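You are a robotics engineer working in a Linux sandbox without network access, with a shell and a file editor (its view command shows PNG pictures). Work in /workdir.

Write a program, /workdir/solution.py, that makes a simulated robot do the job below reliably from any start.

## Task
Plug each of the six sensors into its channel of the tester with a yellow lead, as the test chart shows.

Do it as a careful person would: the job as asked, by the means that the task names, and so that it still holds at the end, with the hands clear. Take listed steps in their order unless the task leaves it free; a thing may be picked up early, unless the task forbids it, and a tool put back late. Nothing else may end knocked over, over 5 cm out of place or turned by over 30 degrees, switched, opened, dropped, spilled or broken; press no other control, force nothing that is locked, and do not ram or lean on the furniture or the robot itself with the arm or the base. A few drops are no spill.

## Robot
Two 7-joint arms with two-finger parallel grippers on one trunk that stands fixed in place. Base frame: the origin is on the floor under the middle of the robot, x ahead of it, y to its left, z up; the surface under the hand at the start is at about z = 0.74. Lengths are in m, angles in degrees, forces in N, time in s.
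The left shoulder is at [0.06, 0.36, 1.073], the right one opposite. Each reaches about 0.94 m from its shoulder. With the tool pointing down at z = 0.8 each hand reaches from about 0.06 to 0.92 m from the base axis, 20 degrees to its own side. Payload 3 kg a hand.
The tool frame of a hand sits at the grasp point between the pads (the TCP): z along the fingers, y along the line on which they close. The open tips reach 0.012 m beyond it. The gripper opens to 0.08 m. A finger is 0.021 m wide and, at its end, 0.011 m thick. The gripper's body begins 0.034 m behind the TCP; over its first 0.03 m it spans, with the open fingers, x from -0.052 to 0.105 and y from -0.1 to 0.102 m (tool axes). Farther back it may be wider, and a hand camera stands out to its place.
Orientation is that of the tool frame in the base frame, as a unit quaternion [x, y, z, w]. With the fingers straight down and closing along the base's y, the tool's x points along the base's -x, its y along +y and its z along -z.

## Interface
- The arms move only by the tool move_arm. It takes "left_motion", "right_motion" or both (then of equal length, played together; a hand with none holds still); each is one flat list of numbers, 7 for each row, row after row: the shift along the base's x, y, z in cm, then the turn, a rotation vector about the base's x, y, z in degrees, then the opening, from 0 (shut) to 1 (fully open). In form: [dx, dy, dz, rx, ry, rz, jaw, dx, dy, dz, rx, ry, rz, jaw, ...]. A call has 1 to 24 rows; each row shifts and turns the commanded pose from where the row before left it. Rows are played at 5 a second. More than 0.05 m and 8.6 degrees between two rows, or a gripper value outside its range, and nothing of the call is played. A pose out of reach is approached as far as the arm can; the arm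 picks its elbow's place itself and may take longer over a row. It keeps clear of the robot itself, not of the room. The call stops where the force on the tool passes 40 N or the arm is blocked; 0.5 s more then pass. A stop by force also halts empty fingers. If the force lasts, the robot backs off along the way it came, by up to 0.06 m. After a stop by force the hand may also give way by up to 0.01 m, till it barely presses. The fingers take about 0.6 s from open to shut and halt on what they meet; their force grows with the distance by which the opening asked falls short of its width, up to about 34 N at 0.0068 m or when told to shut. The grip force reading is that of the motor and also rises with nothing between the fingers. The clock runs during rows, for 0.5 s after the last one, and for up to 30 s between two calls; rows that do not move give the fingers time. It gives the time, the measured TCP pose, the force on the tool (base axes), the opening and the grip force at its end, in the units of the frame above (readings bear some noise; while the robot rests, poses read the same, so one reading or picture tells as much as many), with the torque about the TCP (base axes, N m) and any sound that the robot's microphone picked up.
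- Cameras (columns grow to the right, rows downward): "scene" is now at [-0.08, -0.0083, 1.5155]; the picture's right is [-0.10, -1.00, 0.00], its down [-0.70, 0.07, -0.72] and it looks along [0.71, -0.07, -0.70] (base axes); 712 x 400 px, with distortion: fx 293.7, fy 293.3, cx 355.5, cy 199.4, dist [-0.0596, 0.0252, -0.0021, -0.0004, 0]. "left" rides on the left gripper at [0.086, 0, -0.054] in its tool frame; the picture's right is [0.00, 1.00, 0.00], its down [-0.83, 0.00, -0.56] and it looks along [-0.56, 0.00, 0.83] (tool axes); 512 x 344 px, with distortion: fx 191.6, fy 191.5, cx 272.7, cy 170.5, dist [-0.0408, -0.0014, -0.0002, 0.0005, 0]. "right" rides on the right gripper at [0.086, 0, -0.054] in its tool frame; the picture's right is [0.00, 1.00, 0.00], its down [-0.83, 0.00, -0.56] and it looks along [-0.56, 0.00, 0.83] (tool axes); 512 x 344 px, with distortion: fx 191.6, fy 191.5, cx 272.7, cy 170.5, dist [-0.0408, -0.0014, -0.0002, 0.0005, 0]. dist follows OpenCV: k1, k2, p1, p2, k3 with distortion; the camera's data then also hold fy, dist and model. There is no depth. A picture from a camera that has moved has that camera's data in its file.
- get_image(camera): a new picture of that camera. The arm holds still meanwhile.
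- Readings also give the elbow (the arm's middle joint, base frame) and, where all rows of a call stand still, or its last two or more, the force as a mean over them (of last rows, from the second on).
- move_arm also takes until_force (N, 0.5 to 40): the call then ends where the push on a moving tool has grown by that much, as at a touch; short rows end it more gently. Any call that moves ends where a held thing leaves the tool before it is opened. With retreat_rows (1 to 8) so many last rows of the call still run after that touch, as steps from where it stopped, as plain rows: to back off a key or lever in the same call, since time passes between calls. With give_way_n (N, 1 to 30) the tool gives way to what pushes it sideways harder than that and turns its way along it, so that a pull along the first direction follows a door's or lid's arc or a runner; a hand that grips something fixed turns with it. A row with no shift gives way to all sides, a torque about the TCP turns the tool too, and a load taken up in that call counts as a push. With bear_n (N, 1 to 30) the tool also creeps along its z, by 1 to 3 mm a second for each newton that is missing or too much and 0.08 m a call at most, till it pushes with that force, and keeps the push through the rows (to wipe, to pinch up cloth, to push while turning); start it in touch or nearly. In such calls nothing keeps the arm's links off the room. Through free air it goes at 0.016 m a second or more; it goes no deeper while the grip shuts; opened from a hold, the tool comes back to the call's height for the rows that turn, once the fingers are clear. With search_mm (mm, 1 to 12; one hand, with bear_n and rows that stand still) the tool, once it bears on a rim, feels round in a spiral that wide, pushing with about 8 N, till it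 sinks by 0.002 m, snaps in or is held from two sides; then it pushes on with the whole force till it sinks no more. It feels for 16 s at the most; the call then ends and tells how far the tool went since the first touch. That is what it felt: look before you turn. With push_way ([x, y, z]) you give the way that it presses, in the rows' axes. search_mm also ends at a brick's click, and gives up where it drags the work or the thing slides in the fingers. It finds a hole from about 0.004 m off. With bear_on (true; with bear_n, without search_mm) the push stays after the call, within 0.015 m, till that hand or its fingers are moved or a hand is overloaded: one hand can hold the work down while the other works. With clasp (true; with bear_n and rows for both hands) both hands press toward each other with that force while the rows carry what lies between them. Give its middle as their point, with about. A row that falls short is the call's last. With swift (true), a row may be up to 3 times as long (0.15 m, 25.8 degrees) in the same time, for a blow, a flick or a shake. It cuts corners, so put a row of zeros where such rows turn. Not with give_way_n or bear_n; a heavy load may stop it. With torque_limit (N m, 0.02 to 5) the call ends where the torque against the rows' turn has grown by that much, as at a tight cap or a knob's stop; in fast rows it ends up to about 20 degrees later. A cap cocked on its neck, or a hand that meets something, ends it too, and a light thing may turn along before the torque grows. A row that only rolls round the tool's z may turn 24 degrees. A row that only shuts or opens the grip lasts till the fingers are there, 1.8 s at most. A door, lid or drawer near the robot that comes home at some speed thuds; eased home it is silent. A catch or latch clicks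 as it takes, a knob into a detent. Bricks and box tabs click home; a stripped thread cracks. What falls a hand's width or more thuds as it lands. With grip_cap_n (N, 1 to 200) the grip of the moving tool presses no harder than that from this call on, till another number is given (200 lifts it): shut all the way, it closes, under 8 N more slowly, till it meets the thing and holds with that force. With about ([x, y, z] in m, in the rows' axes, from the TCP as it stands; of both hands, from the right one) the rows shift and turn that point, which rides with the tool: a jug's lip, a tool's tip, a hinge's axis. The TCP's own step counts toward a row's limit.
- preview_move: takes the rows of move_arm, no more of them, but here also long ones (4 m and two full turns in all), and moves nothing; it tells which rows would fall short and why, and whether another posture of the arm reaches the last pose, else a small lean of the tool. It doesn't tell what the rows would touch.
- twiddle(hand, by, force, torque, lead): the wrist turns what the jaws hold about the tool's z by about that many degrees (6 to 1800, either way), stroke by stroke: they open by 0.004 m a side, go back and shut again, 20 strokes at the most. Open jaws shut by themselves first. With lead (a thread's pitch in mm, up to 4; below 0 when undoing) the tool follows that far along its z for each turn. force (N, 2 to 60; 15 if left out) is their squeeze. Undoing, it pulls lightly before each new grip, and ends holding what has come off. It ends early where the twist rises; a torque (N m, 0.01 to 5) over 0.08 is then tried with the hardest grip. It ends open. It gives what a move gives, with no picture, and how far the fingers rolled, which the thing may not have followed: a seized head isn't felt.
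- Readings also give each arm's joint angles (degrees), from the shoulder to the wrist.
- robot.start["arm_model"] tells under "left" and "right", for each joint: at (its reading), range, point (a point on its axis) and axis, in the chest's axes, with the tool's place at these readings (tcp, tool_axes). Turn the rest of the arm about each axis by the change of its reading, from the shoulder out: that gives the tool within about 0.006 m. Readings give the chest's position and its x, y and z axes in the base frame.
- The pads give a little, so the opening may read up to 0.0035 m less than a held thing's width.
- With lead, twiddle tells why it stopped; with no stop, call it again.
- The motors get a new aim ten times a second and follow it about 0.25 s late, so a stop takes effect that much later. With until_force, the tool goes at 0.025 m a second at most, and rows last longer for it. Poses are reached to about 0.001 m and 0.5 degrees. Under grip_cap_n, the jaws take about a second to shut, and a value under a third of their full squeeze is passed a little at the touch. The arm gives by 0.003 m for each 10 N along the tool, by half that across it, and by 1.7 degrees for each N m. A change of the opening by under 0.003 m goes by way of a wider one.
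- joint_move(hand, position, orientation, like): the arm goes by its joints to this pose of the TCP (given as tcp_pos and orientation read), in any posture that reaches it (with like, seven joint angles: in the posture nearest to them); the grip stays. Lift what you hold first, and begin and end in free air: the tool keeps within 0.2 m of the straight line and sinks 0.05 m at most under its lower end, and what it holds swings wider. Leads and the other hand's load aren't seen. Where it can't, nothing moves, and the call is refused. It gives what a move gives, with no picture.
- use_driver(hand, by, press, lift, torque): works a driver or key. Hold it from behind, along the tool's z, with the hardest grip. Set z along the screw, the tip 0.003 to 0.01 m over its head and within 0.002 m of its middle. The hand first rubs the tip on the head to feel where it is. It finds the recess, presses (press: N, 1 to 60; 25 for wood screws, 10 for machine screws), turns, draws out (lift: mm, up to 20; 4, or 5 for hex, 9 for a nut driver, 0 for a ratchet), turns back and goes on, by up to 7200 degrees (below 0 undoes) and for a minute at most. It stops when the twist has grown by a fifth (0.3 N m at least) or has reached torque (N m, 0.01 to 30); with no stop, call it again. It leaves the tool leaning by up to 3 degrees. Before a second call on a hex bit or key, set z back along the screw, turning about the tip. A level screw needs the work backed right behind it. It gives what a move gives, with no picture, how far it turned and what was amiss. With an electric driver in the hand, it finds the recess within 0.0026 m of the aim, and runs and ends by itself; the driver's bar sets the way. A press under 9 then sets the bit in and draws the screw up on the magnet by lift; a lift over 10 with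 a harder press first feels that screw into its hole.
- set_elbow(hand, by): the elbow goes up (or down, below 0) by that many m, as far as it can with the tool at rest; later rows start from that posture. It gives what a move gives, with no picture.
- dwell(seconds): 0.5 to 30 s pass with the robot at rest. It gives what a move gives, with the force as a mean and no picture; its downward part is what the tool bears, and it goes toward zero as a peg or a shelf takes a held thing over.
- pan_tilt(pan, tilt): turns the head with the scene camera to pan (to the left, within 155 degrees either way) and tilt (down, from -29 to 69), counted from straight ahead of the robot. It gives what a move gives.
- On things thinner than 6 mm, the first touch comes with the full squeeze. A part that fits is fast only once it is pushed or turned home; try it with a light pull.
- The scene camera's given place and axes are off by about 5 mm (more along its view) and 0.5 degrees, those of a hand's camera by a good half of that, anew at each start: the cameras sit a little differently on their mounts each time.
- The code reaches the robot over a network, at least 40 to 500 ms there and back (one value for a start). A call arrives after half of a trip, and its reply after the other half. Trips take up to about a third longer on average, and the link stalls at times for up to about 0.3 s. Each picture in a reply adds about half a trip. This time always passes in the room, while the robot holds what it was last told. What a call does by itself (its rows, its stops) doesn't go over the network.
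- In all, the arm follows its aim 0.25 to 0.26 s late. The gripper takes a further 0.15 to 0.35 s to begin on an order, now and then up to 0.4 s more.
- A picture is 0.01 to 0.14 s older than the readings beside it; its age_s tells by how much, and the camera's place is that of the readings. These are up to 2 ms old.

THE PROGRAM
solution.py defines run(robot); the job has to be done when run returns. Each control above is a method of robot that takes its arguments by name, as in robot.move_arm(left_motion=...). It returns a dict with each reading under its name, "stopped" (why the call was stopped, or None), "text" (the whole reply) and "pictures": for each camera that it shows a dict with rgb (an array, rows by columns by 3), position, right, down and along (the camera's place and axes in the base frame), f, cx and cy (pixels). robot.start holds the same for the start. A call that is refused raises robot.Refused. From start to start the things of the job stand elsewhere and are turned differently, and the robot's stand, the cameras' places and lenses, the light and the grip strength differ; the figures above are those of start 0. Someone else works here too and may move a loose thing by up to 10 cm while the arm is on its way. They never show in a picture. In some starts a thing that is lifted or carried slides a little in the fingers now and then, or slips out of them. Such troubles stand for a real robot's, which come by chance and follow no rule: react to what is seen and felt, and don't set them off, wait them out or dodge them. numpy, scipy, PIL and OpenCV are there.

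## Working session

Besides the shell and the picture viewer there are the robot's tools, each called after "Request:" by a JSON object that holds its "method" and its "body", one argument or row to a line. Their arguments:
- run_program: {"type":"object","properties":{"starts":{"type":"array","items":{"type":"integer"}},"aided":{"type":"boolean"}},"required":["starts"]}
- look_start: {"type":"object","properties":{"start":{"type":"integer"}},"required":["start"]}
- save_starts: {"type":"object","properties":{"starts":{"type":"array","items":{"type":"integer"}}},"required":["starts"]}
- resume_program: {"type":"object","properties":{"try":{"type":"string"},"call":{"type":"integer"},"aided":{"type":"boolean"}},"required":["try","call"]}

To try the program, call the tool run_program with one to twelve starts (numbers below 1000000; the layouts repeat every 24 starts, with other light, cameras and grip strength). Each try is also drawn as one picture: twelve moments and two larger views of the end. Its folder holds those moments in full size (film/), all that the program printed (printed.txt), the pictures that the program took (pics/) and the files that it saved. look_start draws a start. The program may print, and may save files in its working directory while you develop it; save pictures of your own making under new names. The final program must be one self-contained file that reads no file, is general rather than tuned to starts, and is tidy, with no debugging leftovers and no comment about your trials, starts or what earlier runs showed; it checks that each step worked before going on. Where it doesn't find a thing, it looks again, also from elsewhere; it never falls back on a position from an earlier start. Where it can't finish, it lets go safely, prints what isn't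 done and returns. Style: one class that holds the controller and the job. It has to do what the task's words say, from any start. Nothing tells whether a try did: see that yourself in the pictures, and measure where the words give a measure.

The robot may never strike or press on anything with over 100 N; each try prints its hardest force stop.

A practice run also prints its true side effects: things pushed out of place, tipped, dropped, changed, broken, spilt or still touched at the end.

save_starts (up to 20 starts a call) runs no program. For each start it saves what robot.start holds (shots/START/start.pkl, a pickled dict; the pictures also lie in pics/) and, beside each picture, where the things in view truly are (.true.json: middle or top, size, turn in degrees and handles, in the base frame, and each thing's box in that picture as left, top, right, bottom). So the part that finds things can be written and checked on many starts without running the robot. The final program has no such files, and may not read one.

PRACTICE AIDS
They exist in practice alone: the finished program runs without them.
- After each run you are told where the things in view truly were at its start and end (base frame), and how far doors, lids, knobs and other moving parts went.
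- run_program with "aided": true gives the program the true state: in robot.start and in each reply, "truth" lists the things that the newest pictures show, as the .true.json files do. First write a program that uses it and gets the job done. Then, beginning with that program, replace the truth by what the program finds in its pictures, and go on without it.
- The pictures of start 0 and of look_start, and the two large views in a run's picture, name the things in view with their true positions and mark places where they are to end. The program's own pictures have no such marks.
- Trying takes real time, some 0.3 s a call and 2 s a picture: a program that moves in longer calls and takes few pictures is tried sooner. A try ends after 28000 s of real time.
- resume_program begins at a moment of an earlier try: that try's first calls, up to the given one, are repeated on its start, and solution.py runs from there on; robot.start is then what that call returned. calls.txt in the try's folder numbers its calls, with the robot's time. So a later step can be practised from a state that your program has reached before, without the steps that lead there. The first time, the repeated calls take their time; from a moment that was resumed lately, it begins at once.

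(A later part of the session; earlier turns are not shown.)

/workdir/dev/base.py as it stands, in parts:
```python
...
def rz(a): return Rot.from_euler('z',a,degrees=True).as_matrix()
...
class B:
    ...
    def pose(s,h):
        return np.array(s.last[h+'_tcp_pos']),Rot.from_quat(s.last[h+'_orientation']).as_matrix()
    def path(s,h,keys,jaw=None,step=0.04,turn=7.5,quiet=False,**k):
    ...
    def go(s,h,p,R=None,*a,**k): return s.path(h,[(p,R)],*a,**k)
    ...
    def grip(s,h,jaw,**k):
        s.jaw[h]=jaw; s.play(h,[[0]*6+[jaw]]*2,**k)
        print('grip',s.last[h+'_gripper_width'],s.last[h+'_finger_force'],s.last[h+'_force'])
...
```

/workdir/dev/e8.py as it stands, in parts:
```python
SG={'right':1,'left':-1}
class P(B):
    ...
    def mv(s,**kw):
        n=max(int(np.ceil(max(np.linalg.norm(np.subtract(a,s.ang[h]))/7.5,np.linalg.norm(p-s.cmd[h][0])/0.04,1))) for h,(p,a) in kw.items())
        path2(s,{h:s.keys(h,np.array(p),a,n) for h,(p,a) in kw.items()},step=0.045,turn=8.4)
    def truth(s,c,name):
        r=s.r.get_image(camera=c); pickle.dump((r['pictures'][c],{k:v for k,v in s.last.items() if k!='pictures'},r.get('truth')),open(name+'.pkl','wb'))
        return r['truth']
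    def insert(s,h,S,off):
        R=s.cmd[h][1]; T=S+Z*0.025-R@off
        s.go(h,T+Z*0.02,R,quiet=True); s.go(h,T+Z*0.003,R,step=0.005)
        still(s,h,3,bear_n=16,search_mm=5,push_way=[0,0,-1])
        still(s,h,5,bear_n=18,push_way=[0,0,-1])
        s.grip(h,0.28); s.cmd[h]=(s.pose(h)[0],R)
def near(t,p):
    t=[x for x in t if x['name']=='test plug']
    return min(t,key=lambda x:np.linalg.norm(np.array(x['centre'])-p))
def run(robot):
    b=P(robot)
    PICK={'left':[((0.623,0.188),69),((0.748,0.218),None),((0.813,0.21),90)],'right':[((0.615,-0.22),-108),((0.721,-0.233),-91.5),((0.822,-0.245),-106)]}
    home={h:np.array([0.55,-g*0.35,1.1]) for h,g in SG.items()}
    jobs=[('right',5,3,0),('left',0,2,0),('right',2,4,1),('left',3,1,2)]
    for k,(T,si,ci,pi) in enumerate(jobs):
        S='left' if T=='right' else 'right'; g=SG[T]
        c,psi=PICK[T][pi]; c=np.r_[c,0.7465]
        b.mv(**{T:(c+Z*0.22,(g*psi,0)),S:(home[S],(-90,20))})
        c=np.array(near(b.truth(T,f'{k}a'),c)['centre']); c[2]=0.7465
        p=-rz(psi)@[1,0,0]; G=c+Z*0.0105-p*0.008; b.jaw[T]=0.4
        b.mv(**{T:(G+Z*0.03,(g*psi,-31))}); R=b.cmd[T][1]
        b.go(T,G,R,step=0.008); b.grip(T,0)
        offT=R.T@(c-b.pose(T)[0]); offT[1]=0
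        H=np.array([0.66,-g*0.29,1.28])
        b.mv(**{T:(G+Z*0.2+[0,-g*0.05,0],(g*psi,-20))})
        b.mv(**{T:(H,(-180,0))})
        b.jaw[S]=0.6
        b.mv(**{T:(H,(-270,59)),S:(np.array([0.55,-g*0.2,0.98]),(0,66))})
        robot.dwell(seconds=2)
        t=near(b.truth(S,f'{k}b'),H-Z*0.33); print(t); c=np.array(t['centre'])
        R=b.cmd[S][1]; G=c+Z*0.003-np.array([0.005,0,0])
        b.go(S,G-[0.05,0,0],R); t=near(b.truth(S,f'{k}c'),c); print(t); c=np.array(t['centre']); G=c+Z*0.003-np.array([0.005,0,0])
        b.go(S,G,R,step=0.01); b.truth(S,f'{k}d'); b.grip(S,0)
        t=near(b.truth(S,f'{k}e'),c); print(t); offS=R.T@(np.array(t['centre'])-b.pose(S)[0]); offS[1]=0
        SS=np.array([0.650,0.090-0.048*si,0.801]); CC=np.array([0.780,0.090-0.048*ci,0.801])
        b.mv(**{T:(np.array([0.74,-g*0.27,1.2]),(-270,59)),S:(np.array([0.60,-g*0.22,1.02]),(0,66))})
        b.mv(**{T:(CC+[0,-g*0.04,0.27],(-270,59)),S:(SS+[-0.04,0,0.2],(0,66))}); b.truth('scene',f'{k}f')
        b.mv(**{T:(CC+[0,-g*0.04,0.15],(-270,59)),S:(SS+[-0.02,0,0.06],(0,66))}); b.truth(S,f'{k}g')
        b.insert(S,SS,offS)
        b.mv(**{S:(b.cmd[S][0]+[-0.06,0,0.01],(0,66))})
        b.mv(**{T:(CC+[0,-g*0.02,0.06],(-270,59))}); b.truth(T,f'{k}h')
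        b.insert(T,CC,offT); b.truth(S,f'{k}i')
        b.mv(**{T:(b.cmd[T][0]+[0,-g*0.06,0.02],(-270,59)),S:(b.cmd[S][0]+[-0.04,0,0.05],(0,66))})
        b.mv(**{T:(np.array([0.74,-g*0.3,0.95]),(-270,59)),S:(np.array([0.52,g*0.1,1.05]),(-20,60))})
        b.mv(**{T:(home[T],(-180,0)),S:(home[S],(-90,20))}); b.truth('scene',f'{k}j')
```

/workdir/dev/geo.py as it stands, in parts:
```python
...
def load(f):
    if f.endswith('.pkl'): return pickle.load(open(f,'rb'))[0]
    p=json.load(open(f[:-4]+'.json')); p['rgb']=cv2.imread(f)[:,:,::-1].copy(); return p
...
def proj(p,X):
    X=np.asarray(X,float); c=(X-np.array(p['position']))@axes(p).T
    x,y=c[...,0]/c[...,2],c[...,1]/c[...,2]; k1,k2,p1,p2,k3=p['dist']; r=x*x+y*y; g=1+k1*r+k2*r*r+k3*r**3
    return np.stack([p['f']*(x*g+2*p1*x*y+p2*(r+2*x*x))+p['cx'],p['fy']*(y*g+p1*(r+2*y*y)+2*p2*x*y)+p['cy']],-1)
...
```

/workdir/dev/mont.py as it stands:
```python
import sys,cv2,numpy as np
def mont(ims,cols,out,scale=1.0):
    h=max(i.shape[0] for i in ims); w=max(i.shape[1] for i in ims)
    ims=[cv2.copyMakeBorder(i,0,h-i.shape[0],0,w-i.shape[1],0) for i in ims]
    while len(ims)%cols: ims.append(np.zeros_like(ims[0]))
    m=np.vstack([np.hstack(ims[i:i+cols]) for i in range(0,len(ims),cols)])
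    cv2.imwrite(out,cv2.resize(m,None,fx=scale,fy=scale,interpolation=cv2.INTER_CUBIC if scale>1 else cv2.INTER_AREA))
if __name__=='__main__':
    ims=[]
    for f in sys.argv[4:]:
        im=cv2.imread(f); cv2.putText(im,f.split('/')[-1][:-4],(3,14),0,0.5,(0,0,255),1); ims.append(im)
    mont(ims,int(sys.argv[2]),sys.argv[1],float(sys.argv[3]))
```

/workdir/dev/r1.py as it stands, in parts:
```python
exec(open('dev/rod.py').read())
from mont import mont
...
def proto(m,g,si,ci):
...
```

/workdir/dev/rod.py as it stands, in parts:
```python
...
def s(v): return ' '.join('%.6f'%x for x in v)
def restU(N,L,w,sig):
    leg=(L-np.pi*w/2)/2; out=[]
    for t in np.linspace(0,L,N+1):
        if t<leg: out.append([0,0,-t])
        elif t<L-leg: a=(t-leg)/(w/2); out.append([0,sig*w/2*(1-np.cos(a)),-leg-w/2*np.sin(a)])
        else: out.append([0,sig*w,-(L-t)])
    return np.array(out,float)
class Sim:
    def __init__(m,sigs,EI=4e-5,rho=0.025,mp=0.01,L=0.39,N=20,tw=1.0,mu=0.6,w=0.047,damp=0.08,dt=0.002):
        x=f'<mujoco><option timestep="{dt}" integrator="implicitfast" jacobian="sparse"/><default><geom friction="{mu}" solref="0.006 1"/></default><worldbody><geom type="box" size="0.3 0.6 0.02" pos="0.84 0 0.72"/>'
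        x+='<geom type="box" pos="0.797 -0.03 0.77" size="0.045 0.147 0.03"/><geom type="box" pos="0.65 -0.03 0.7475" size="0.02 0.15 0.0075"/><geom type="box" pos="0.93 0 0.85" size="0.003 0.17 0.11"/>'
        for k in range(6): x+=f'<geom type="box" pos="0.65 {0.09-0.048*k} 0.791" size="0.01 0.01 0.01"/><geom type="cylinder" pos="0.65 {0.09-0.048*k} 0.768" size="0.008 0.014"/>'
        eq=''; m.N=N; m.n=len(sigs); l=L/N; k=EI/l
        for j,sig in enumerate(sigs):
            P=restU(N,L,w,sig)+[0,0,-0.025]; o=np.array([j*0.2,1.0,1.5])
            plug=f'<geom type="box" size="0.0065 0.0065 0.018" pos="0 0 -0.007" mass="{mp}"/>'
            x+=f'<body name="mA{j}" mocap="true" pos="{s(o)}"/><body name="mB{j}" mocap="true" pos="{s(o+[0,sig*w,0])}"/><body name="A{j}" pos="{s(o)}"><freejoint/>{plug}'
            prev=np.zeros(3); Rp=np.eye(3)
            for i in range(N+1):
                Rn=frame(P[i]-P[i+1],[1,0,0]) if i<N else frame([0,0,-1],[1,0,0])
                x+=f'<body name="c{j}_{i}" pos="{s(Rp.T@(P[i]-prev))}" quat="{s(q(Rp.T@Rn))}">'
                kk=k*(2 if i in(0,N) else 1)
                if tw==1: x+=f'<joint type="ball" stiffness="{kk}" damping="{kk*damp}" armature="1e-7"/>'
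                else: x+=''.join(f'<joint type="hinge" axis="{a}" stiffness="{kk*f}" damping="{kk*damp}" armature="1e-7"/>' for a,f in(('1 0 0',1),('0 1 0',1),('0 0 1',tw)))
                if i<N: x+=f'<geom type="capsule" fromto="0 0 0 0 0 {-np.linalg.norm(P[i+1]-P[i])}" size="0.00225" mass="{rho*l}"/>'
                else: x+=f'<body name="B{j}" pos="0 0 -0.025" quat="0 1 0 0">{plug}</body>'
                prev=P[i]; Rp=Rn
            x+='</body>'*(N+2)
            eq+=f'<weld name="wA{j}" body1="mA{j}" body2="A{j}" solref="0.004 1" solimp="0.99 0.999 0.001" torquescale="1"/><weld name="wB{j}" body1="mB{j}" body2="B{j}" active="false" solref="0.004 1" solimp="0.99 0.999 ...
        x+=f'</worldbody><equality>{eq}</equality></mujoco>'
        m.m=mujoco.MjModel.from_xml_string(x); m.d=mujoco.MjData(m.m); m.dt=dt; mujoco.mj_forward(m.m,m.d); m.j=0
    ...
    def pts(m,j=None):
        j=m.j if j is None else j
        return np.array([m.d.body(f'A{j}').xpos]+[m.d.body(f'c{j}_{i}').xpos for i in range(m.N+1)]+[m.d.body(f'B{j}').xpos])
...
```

View /workdir/v/a.png

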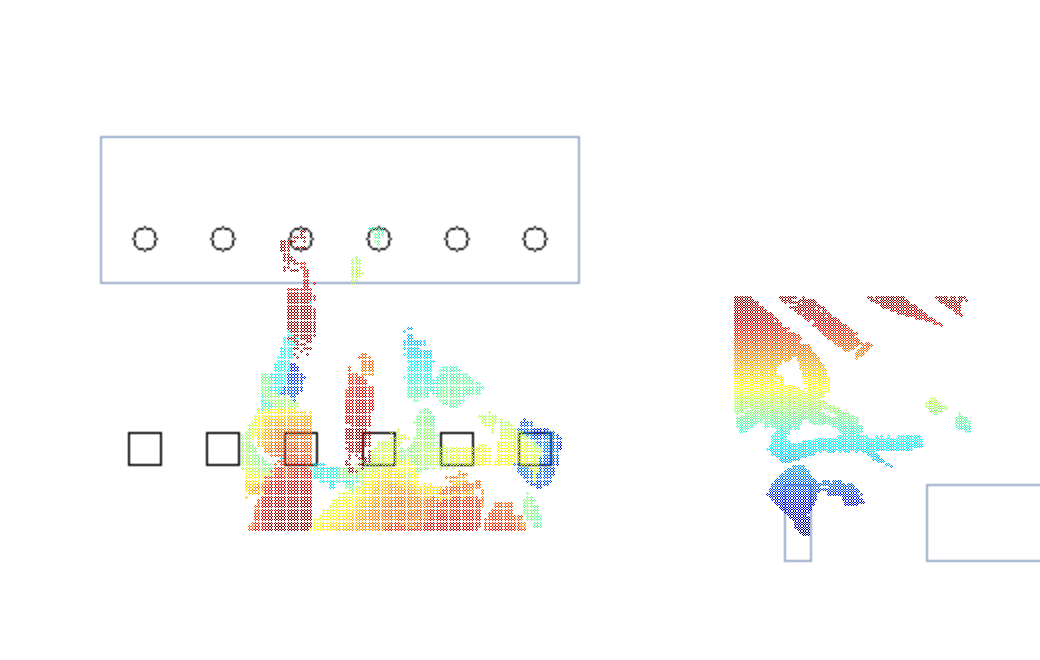

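View /workdir/v/b.png

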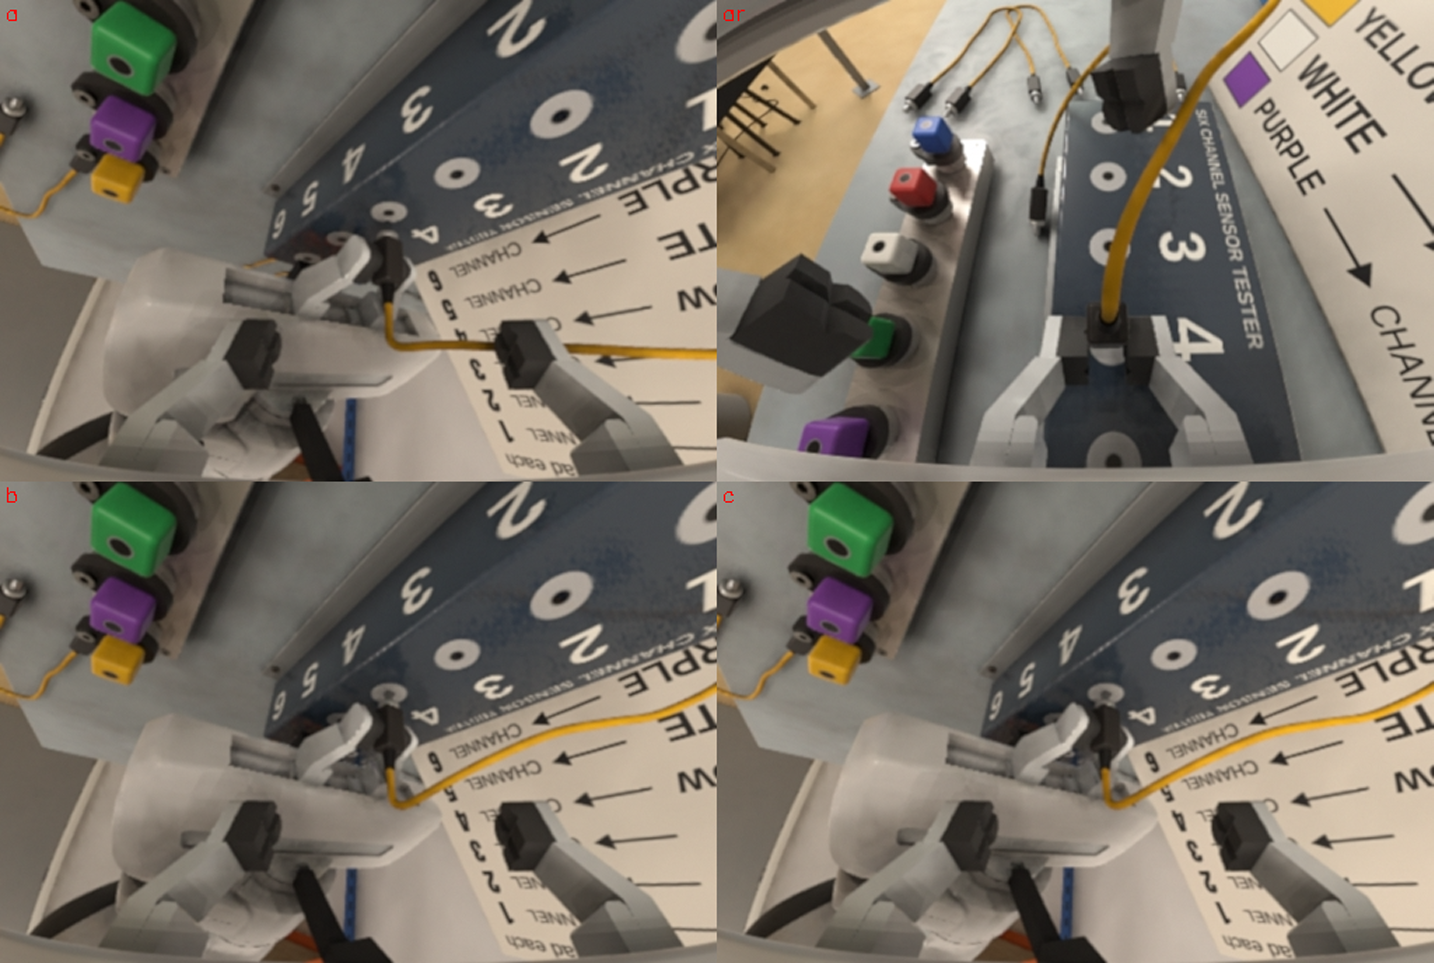

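```bash
cd /workdir; python3 - <<'E'
s=open('dev/rod.py').read()
s=s.replace("for t in np.linspace(0,L,N+1):","for t in np.linspace(st,L-st,N+1):").replace("def restU(N,L,w,sig):","def restU(N,L,w,sig,st):")
s=s.replace("dt=0.002):","dt=0.002,st=0.02):").replace("restU(N,L,w,sig)+","restU(N,L,w,sig,st)+").replace("l=L/N; k=EI/l","l=(L-2*st)/N; k=EI/l")
s=s.replace("kk=k*(2 if i in(0,N) else 1)","kk=k").replace('<body name="B{j}" pos="0 0 -0.025"','<body name="B{j}" pos="0 0 {-0.025-st}"')
s=s.replace("""pos="0 0 -0.007" mass="{mp}"/>'""","""pos="0 0 -0.007" mass="{mp}"/><geom type="capsule" fromto="0 0 -0.025 0 0 {-0.025-st+0.005}" size="0.00225" mass="0.0003" contype="0" conaffinity="0"/>'""")
open('dev/rod.py','w').write(s)
E
cat > dev/r3.py <<'E'
exec(open('dev/r1.py').read().split("if __name__")[0])
from scipy import ndimage as ni
from scipy.interpolate import CubicSpline
from multiprocessing import Pool
ps=[geo.load(f'runs/011_start0/{n}.pkl') for n in['1g','0i','1h']]
def ymask(p):
    h=cv2.cvtColor(p['rgb'],cv2.COLOR_RGB2HSV); return (h[...,0]>12)&(h[...,0]<28)&(h[...,1]>140)
D=[ni.distance_transform_edt(~ymask(p)) for p in ps]
def smooth(P):
    t=np.r_[0,np.cumsum(np.linalg.norm(np.diff(P,axis=0),axis=1))]; return CubicSpline(t,P)(np.linspace(0,t[-1],60))
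def f(a):
    try:
        m=Sim([1],**a); h,d,yaw=proto(m,1,5,3); P=smooth(m.pts())
    except Exception as e: return 99,a,None,None,None
    e=np.mean([np.nanmean(np.minimum(40,ni.map_coordinates(dd,geo.proj(p,P).T[::-1],order=1,cval=np.nan))) for p,dd in zip(ps,D)])
    return e,a,d,yaw,P
if __name__=='__main__':
    rg=np.random.default_rng(0)
    A=[dict(N=int(rg.choice([8,10,12])),EI=float('%.2g'%np.exp(rg.uniform(np.log(3e-5),np.log(3e-4)))),mp=round(float(np.exp(rg.uniform(np.log(0.005),np.log(0.05)))),3),tw=float(rg.choice([0.3,1,1,3])),L=round(rg.uniform(0.38,0.44),2)) for _ in range(160)]
    R=sorted(Pool(2).map(f,A),key=lambda r:r[0]); pickle.dump(R,open('v/r3.pkl','wb'))
    for r in R[:25]: print(round(r[0],1),r[1],r[2],round(r[3]))
    ims=[]
    for r in R[:3]:
        for p in ps:
            im=p['rgb'][:,:,::-1].copy(); cv2.polylines(im,[geo.proj(p,r[4]).astype(np.int32)],False,(0,0,255),1,cv2.LINE_AA); ims.append(im)
    mont(ims,3,'v/a.png')
E
time python3 dev/r3.py 2>&1 | grep -v WARN
```

```text
7.5 {'N': 8, 'EI': 5.1e-05, 'mp': 0.032, 'tw': 1.0, 'L': 0.44} [-0.0173 -0.0659 -0.3775] 81
7.6 {'N': 8, 'EI': 4.4e-05, 'mp': 0.012, 'tw': 1.0, 'L': 0.43} [-0.0019  0.0013 -0.3755] 99
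7.7 {'N': 8, 'EI': 3.8e-05, 'mp': 0.021, 'tw': 1.0, 'L': 0.44} [-0.0216 -0.0712 -0.376 ] 92
7.8 {'N': 8, 'EI': 5.7e-05, 'mp': 0.008, 'tw': 1.0, 'L': 0.43} [-0.0023  0.0382 -0.3714] 92
7.9 {'N': 12, 'EI': 3.1e-05, 'mp': 0.029, 'tw': 1.0, 'L': 0.41} [-0.008  -0.0111 -0.3634] 95
7.9 {'N': 8, 'EI': 3.2e-05, 'mp': 0.007, 'tw': 1.0, 'L': 0.43} [ 0.0116  0.0758 -0.3686] 85
7.9 {'N': 10, 'EI': 4.2e-05, 'mp': 0.01, 'tw': 1.0, 'L': 0.42} [ 0.004   0.0348 -0.3673] 83
8.0 {'N': 8, 'EI': 3.1e-05, 'mp': 0.019, 'tw': 0.3, 'L': 0.39} [ 0.0275  0.0337 -0.336 ] 83
8.1 {'N': 10, 'EI': 4.7e-05, 'mp': 0.006, 'tw': 1.0, 'L': 0.43} [ 0.0008  0.0548 -0.3725] 85
8.2 {'N': 10, 'EI': 3.7e-05, 'mp': 0.013, 'tw': 1.0, 'L': 0.4} [ 0.0195  0.102  -0.3372] 74
8.2 {'N': 12, 'EI': 3.6e-05, 'mp': 0.009, 'tw': 1.0, 'L': 0.41} [ 0.0084  0.078  -0.354 ] 85
8.2 {'N': 8, 'EI': 6.4e-05, 'mp': 0.007, 'tw': 1.0, 'L': 0.42} [ 0.0036  0.0865 -0.3525] 87
8.3 {'N': 12, 'EI': 3.7e-05, 'mp': 0.048, 'tw': 1.0, 'L': 0.41} [-0.0186 -0.041  -0.3601] 100
8.4 {'N': 8, 'EI': 5.1e-05, 'mp': 0.022, 'tw': 1.0, 'L': 0.4} [ 0.0225  0.0976 -0.3344] 75
8.5 {'N': 12, 'EI': 4.3e-05, 'mp': 0.026, 'tw': 1.0, 'L': 0.43} [-0.0201 -0.0706 -0.3737] 76
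8.5 {'N': 10, 'EI': 4.7e-05, 'mp': 0.006, 'tw': 1.0, 'L': 0.41} [ 0.01    0.0902 -0.346 ] 73
8.7 {'N': 10, 'EI': 4.4e-05, 'mp': 0.024, 'tw': 1.0, 'L': 0.4} [ 0.0148  0.0762 -0.3441] 79
8.8 {'N': 12, 'EI': 4.6e-05, 'mp': 0.038, 'tw': 1.0, 'L': 0.43} [-0.0182 -0.066  -0.3751] 74
8.9 {'N': 8, 'EI': 5.8e-05, 'mp': 0.019, 'tw': 0.3, 'L': 0.41} [ 0.0281  0.0812 -0.347 ] 97
8.9 {'N': 8, 'EI': 7.3e-05, 'mp': 0.05, 'tw': 1.0, 'L': 0.44} [-0.0111 -0.0516 -0.3806] 76
9.0 {'N': 12, 'EI': 4.7e-05, 'mp': 0.047, 'tw': 1.0, 'L': 0.42} [-0.0233 -0.0743 -0.3632] 83
9.1 {'N': 12, 'EI': 5.1e-05, 'mp': 0.007, 'tw': 1.0, 'L': 0.42} [ 0.0083  0.078  -0.3599] 73
9.2 {'N': 10, 'EI': 5.8e-05, 'mp': 0.008, 'tw': 1.0, 'L': 0.42} [ 0.0076  0.072  -0.3592] 72
9.3 {'N': 10, 'EI': 4e-05, 'mp': 0.023, 'tw': 0.3, 'L': 0.42} [-0.0211 -0.0041 -0.3699] 116
9.4 {'N': 8, 'EI': 6.8e-05, 'mp': 0.017, 'tw': 0.3, 'L': 0.41} [ 0.0337  0.0827 -0.3455] 95
real	3m48.851s
user	7m23.231s
sys	0m0.508s
```

View /workdir/v/a.png

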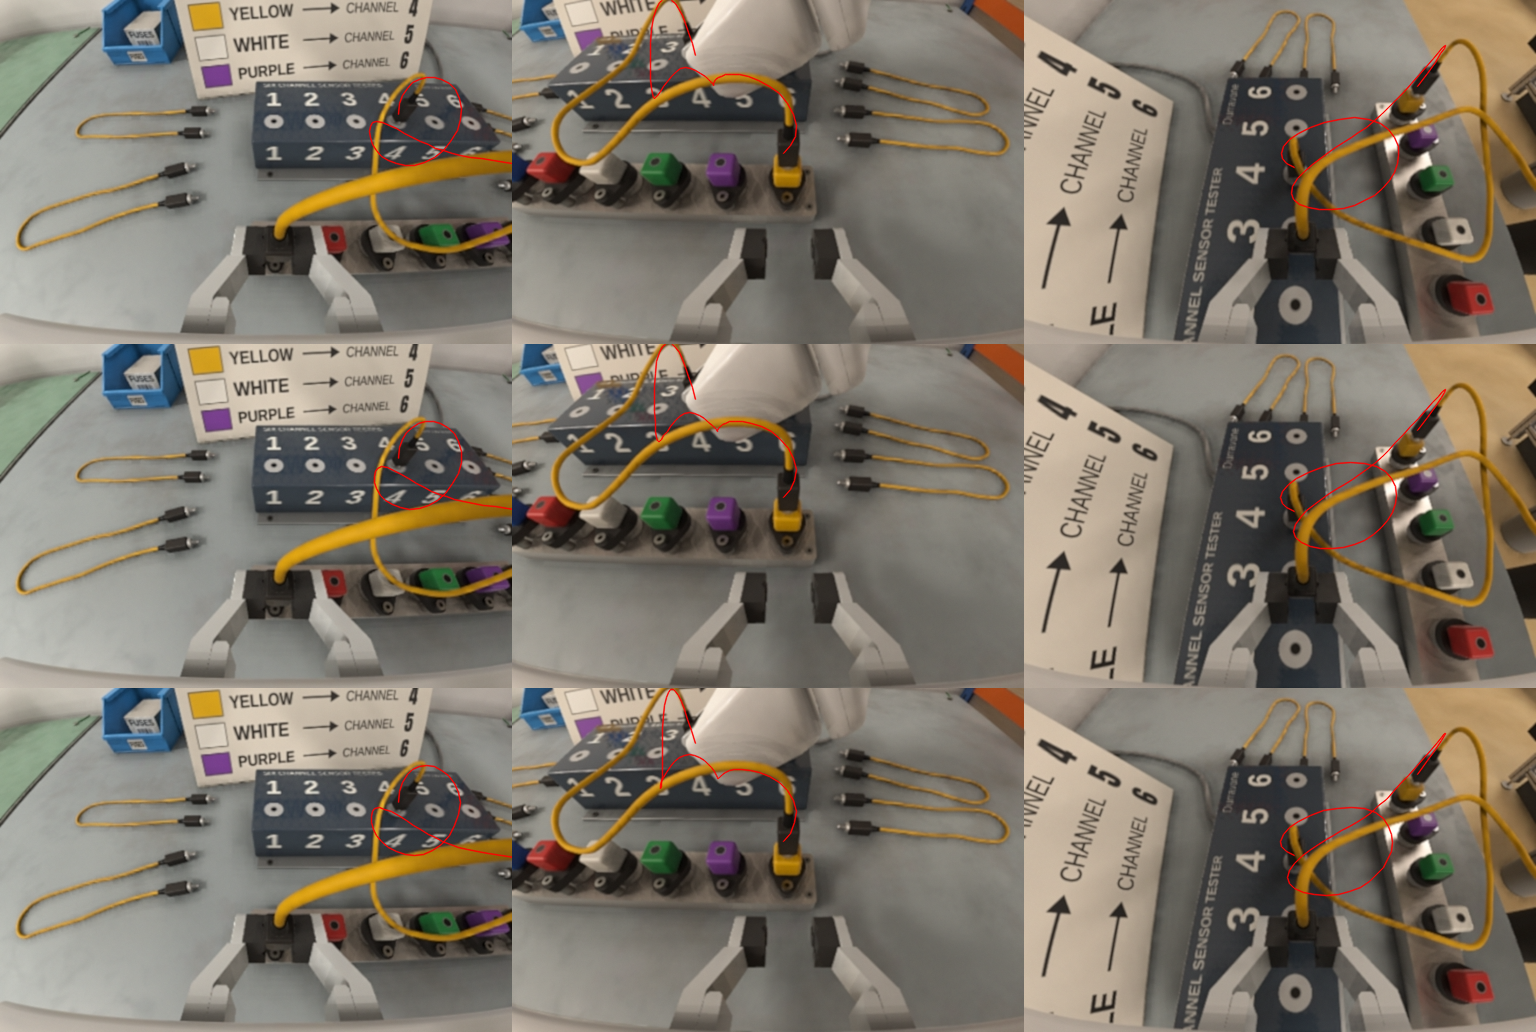

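Request:
{"method": "save_starts", "body": {
  "starts": [24,48,72,96,120,144]
}}

```text
shots/24: start.pkl, pics/000_scene.true.json, pics/000_right.true.json, pics/000_left.true.json
shots/48: start.pkl, pics/000_scene.true.json, pics/000_right.true.json, pics/000_left.true.json
shots/72: start.pkl, pics/000_scene.true.json, pics/000_right.true.json, pics/000_left.true.json
shots/96: start.pkl, pics/000_scene.true.json, pics/000_right.true.json, pics/000_left.true.json
shots/120: start.pkl, pics/000_scene.true.json, pics/000_right.true.json, pics/000_left.true.json
shots/144: start.pkl, pics/000_scene.true.json, pics/000_right.true.json, pics/000_left.true.json
```

```bash
cd /workdir; python3 - <<'E'
import pickle,json
for s in [0,24,48,72,96,120,144]:
    p=pickle.load(open(f'shots/{s}/start.pkl','rb')); t=json.load(open(f'shots/{s}/pics/000_scene.true.json'))
    t=t['things'] if isinstance(t,dict) else t
    print(s,p['pictures']['scene']['f'],p['pictures']['left']['f'],p['left_tcp_pos'],p['chest position'],t[1]['centre'],t[-2]['centre'])
E
python3 dev/mont.py v/a.png 3 0.9 shots/{24,48,72,96,120,144}/pics/000_scene.png
```

```text
0 293.7 191.6 [0.5108, 0.2419, 1.0595] [0.0, -0.0001, 1.0728] [0.576, 0.197, 0.747] [0.769, -0.235, 0.747]
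24 341.3 191.6 [0.4883, 0.2393, 1.0702] [0.0002, 0.0003, 1.0731] [0.576, 0.197, 0.747] [0.769, -0.235, 0.747]
48 291.2 191.6 [0.5404, 0.2941, 1.009] [0.0001, -0.0001, 1.073] [0.576, 0.197, 0.747] [0.769, -0.235, 0.747]
72 332.6 191.6 [0.4973, 0.1715, 1.1047] [0.0, 0.0, 1.073] [0.576, 0.197, 0.747] [0.769, -0.235, 0.747]
96 324.7 191.6 [0.6053, 0.2679, 1.105] [-0.0001, 0.0001, 1.0729] [0.576, 0.197, 0.747] [0.769, -0.235, 0.747]
120 350.3 191.6 [0.523, 0.2912, 1.0836] [0.0001, 0.0001, 1.0731] [0.576, 0.197, 0.747] [0.769, -0.235, 0.747]
144 255.4 191.6 [0.5655, 0.2295, 1.0511] [0.0001, -0.0, 1.0729] [0.576, 0.197, 0.747] [0.769, -0.235, 0.747]
```

View /workdir/v/a.png

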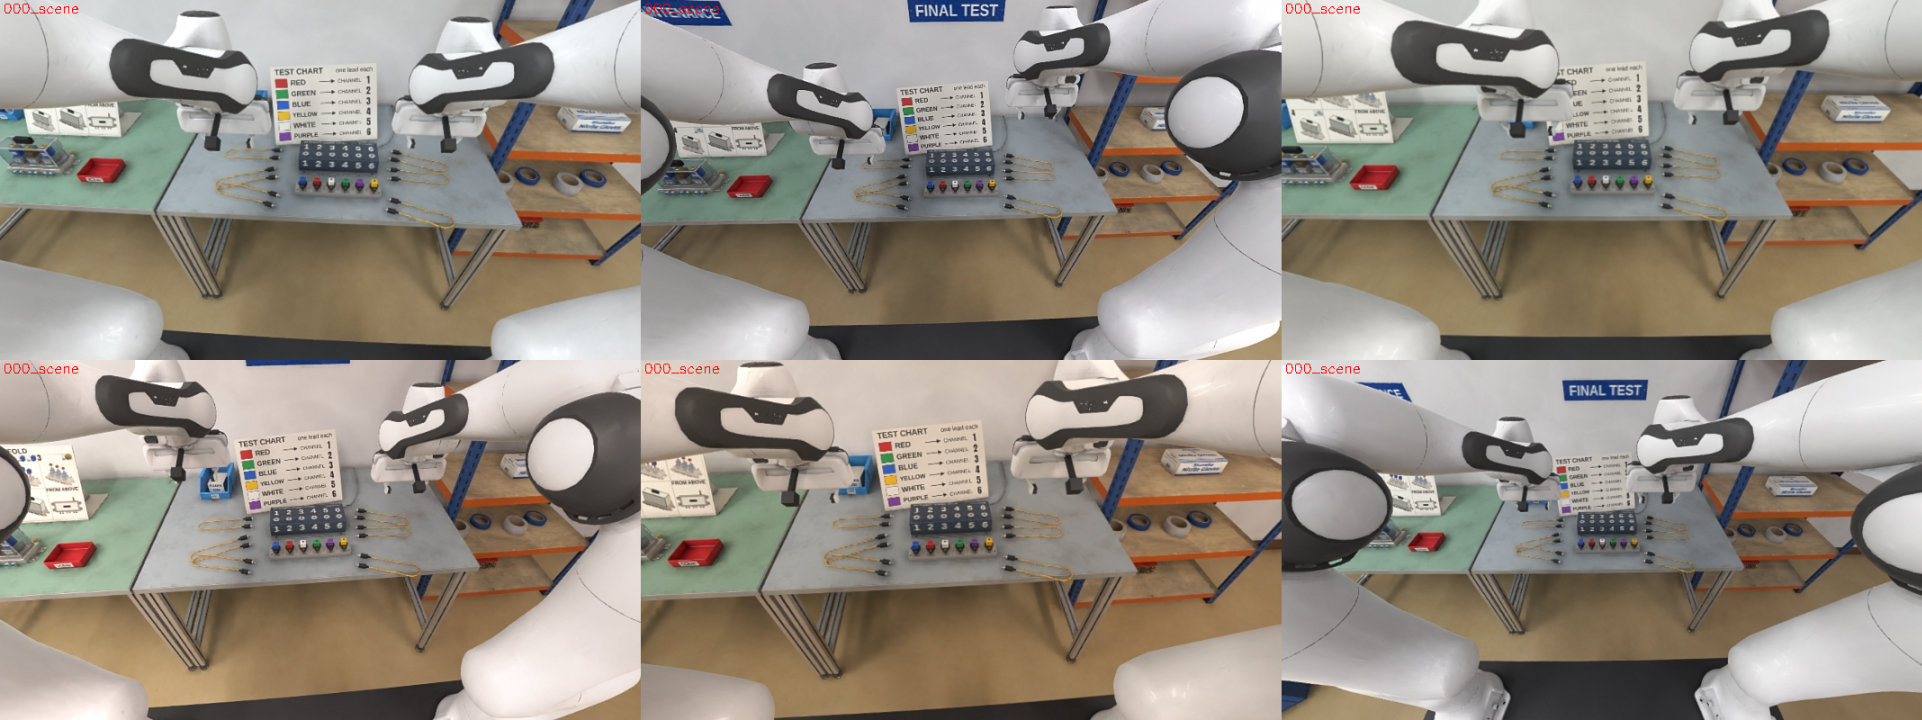

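```bash
cd /workdir; python3 - <<'E'
s=open('dev/e8.py').read().split('def run')[0]
s+='''def run(robot):
    b=P(robot)
    var={341.3:(0,-90),291.2:(1,-90),332.6:(0,-180),324.7:(1,-180),350.3:(0,-270),255.4:(1,-270)}[robot.start['pictures']['scene']['f']]
    print('VARIANT',var); far,pg=var
    PICK={'left':[(((0.576,0.197),(0.623,0.188)),78),(((0.705,0.205),(0.748,0.218)),107)],'right':[(((0.569,-0.205),(0.615,-0.22)),-108),(((0.721,-0.233),(0.769,-0.235)),-91.5)]}
    home={h:np.array([0.55,-g*0.35,1.1]) for h,g in SG.items()}
    jobs=[('right',5,3,0),('left',0,2,0),('right',2,4,1),('left',3,1,1)]
    for k,(T,si,ci,pi) in enumerate(jobs):
        S='left' if T=='right' else 'right'; g=SG[T]
        c,psi=PICK[T][pi]; c=np.r_[c[far],0.7465]
        b.mv(**{T:(c+Z*0.22,(g*psi,0)),S:(home[S],(-90,20))})
        c=np.array(near(b.truth(T,f'{k}a'),c)['centre']); c[2]=0.7465
        p=-rz(psi)@[1,0,0]; G=c+Z*0.0105-p*0.008; b.jaw[T]=0.4
        b.mv(**{T:(G+Z*0.03,(g*psi,-31))}); R=b.cmd[T][1]
        b.go(T,G,R,step=0.008); b.grip(T,0)
        offT=R.T@(c-b.pose(T)[0]); offT[1]=0
        b.mv(**{T:(G+Z*0.2+[0,-g*0.05,0],(g*psi,-20))})
        H=np.array([0.66,-g*0.29,1.31]); b.jaw[S]=0.6
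        b.mv(**{T:(H,(max(pg,-180),0))})
        H,tg={-90:([0.66,-g*0.18,1.31],0),-180:([0.71,-g*0.235,1.31],0),-270:([0.66,-g*0.29,1.28],59)}[pg]
        b.mv(**{T:(np.array(H),(pg,tg)),S:(np.array([0.53,-g*0.2,0.98]),(0,66))})
        robot.dwell(seconds=4)
        t=near(b.truth(S,f'{k}b'),np.array([0.66,-g*0.24,0.94])); print(t); c=np.array(t['centre'])
        a=np.clip((t['yaw']+45)%90-45,-35,35)*SG[S]; d=rz(a*SG[S])[:,0]
        b.mv(**{S:(c+Z*0.003-d*0.055,(a,66))}); t=near(b.truth(S,f'{k}c'),c); print(t); c=np.array(t['centre']); G=c+Z*0.003-d*0.005; R=b.cmd[S][1]
        b.go(S,G,R,step=0.01); b.grip(S,0)
        t=near(b.truth(S,f'{k}e'),c); print(t); offS=R.T@(np.array(t['centre'])-b.pose(S)[0]); offS[1]=0
        SS=np.array([0.650,0.090-0.048*si,0.801]); CC=np.array([0.780,0.090-0.048*ci,0.801])
        b.mv(**{T:(np.array([0.72,-g*0.25,1.27]),(min(pg,-180),tg)),S:(np.array([0.62,-g*0.22,0.98]),(0,66))})
        b.mv(**{T:(np.array([0.74,-g*0.27,1.22]),(-270,59)),S:(np.array([0.60,-g*0.22,1.02]),(0,66))})
        b.mv(**{T:(CC+[0,-g*0.04,0.27],(-270,59)),S:(SS+[-0.04,0,0.2],(0,66))})
        b.mv(**{T:(CC+[0,-g*0.04,0.18],(-270,59)),S:(SS+[-0.06,0,0.06],(0,66))}); b.truth(S,f'{k}g')
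        R=b.cmd[S][1]; E=SS+Z*0.029-R@offS
        b.path(S,[(E-[0.05,0,0],R),(E+[0.012,0,0],R),(E,R)],step=0.012)
        b.insert(S,SS,offS)
        b.mv(**{S:(b.cmd[S][0]+[-0.06,0,0.01],(0,66))})
        b.mv(**{T:(CC+[0,-g*0.02,0.06],(-270,59))})
        b.insert(T,CC,offT)
        b.mv(**{T:(b.cmd[T][0]+[0,-g*0.06,0.02],(-270,59)),S:(b.cmd[S][0]+[-0.04,0,0.05],(0,66))})
        b.mv(**{T:(np.array([0.74,-g*0.3,0.95]),(-270,59)),S:(np.array([0.58,-0.03,1.0]),(0,60))}); b.truth(S,f'{k}i'); b.truth(T,f'{k}h')
        b.mv(**{T:(home[T],(-180,0)),S:(home[S],(-90,20))})
'''
s=s.replace("b.go(h,T+Z*0.02,R,quiet=True); ","").replace("s.go(h,T+Z*0.02,R,quiet=True); s.go(h,T+Z*0.003,R,step=0.005)","s.go(h,T+Z*0.003,R,step=0.008)")
s=s.replace("b.mv(**{T:(CC+[0,-g*0.02,0.06],(-270,59))})\n        b.insert","b.mv(**{T:(CC+[0,-g*0.0,0.06],(-270,59))})\n        b.insert")
open('dev/e9.py','w').write(s)
E
cat dev/base.py dev/e9.py > solution.py
```

```text
(no output)
```

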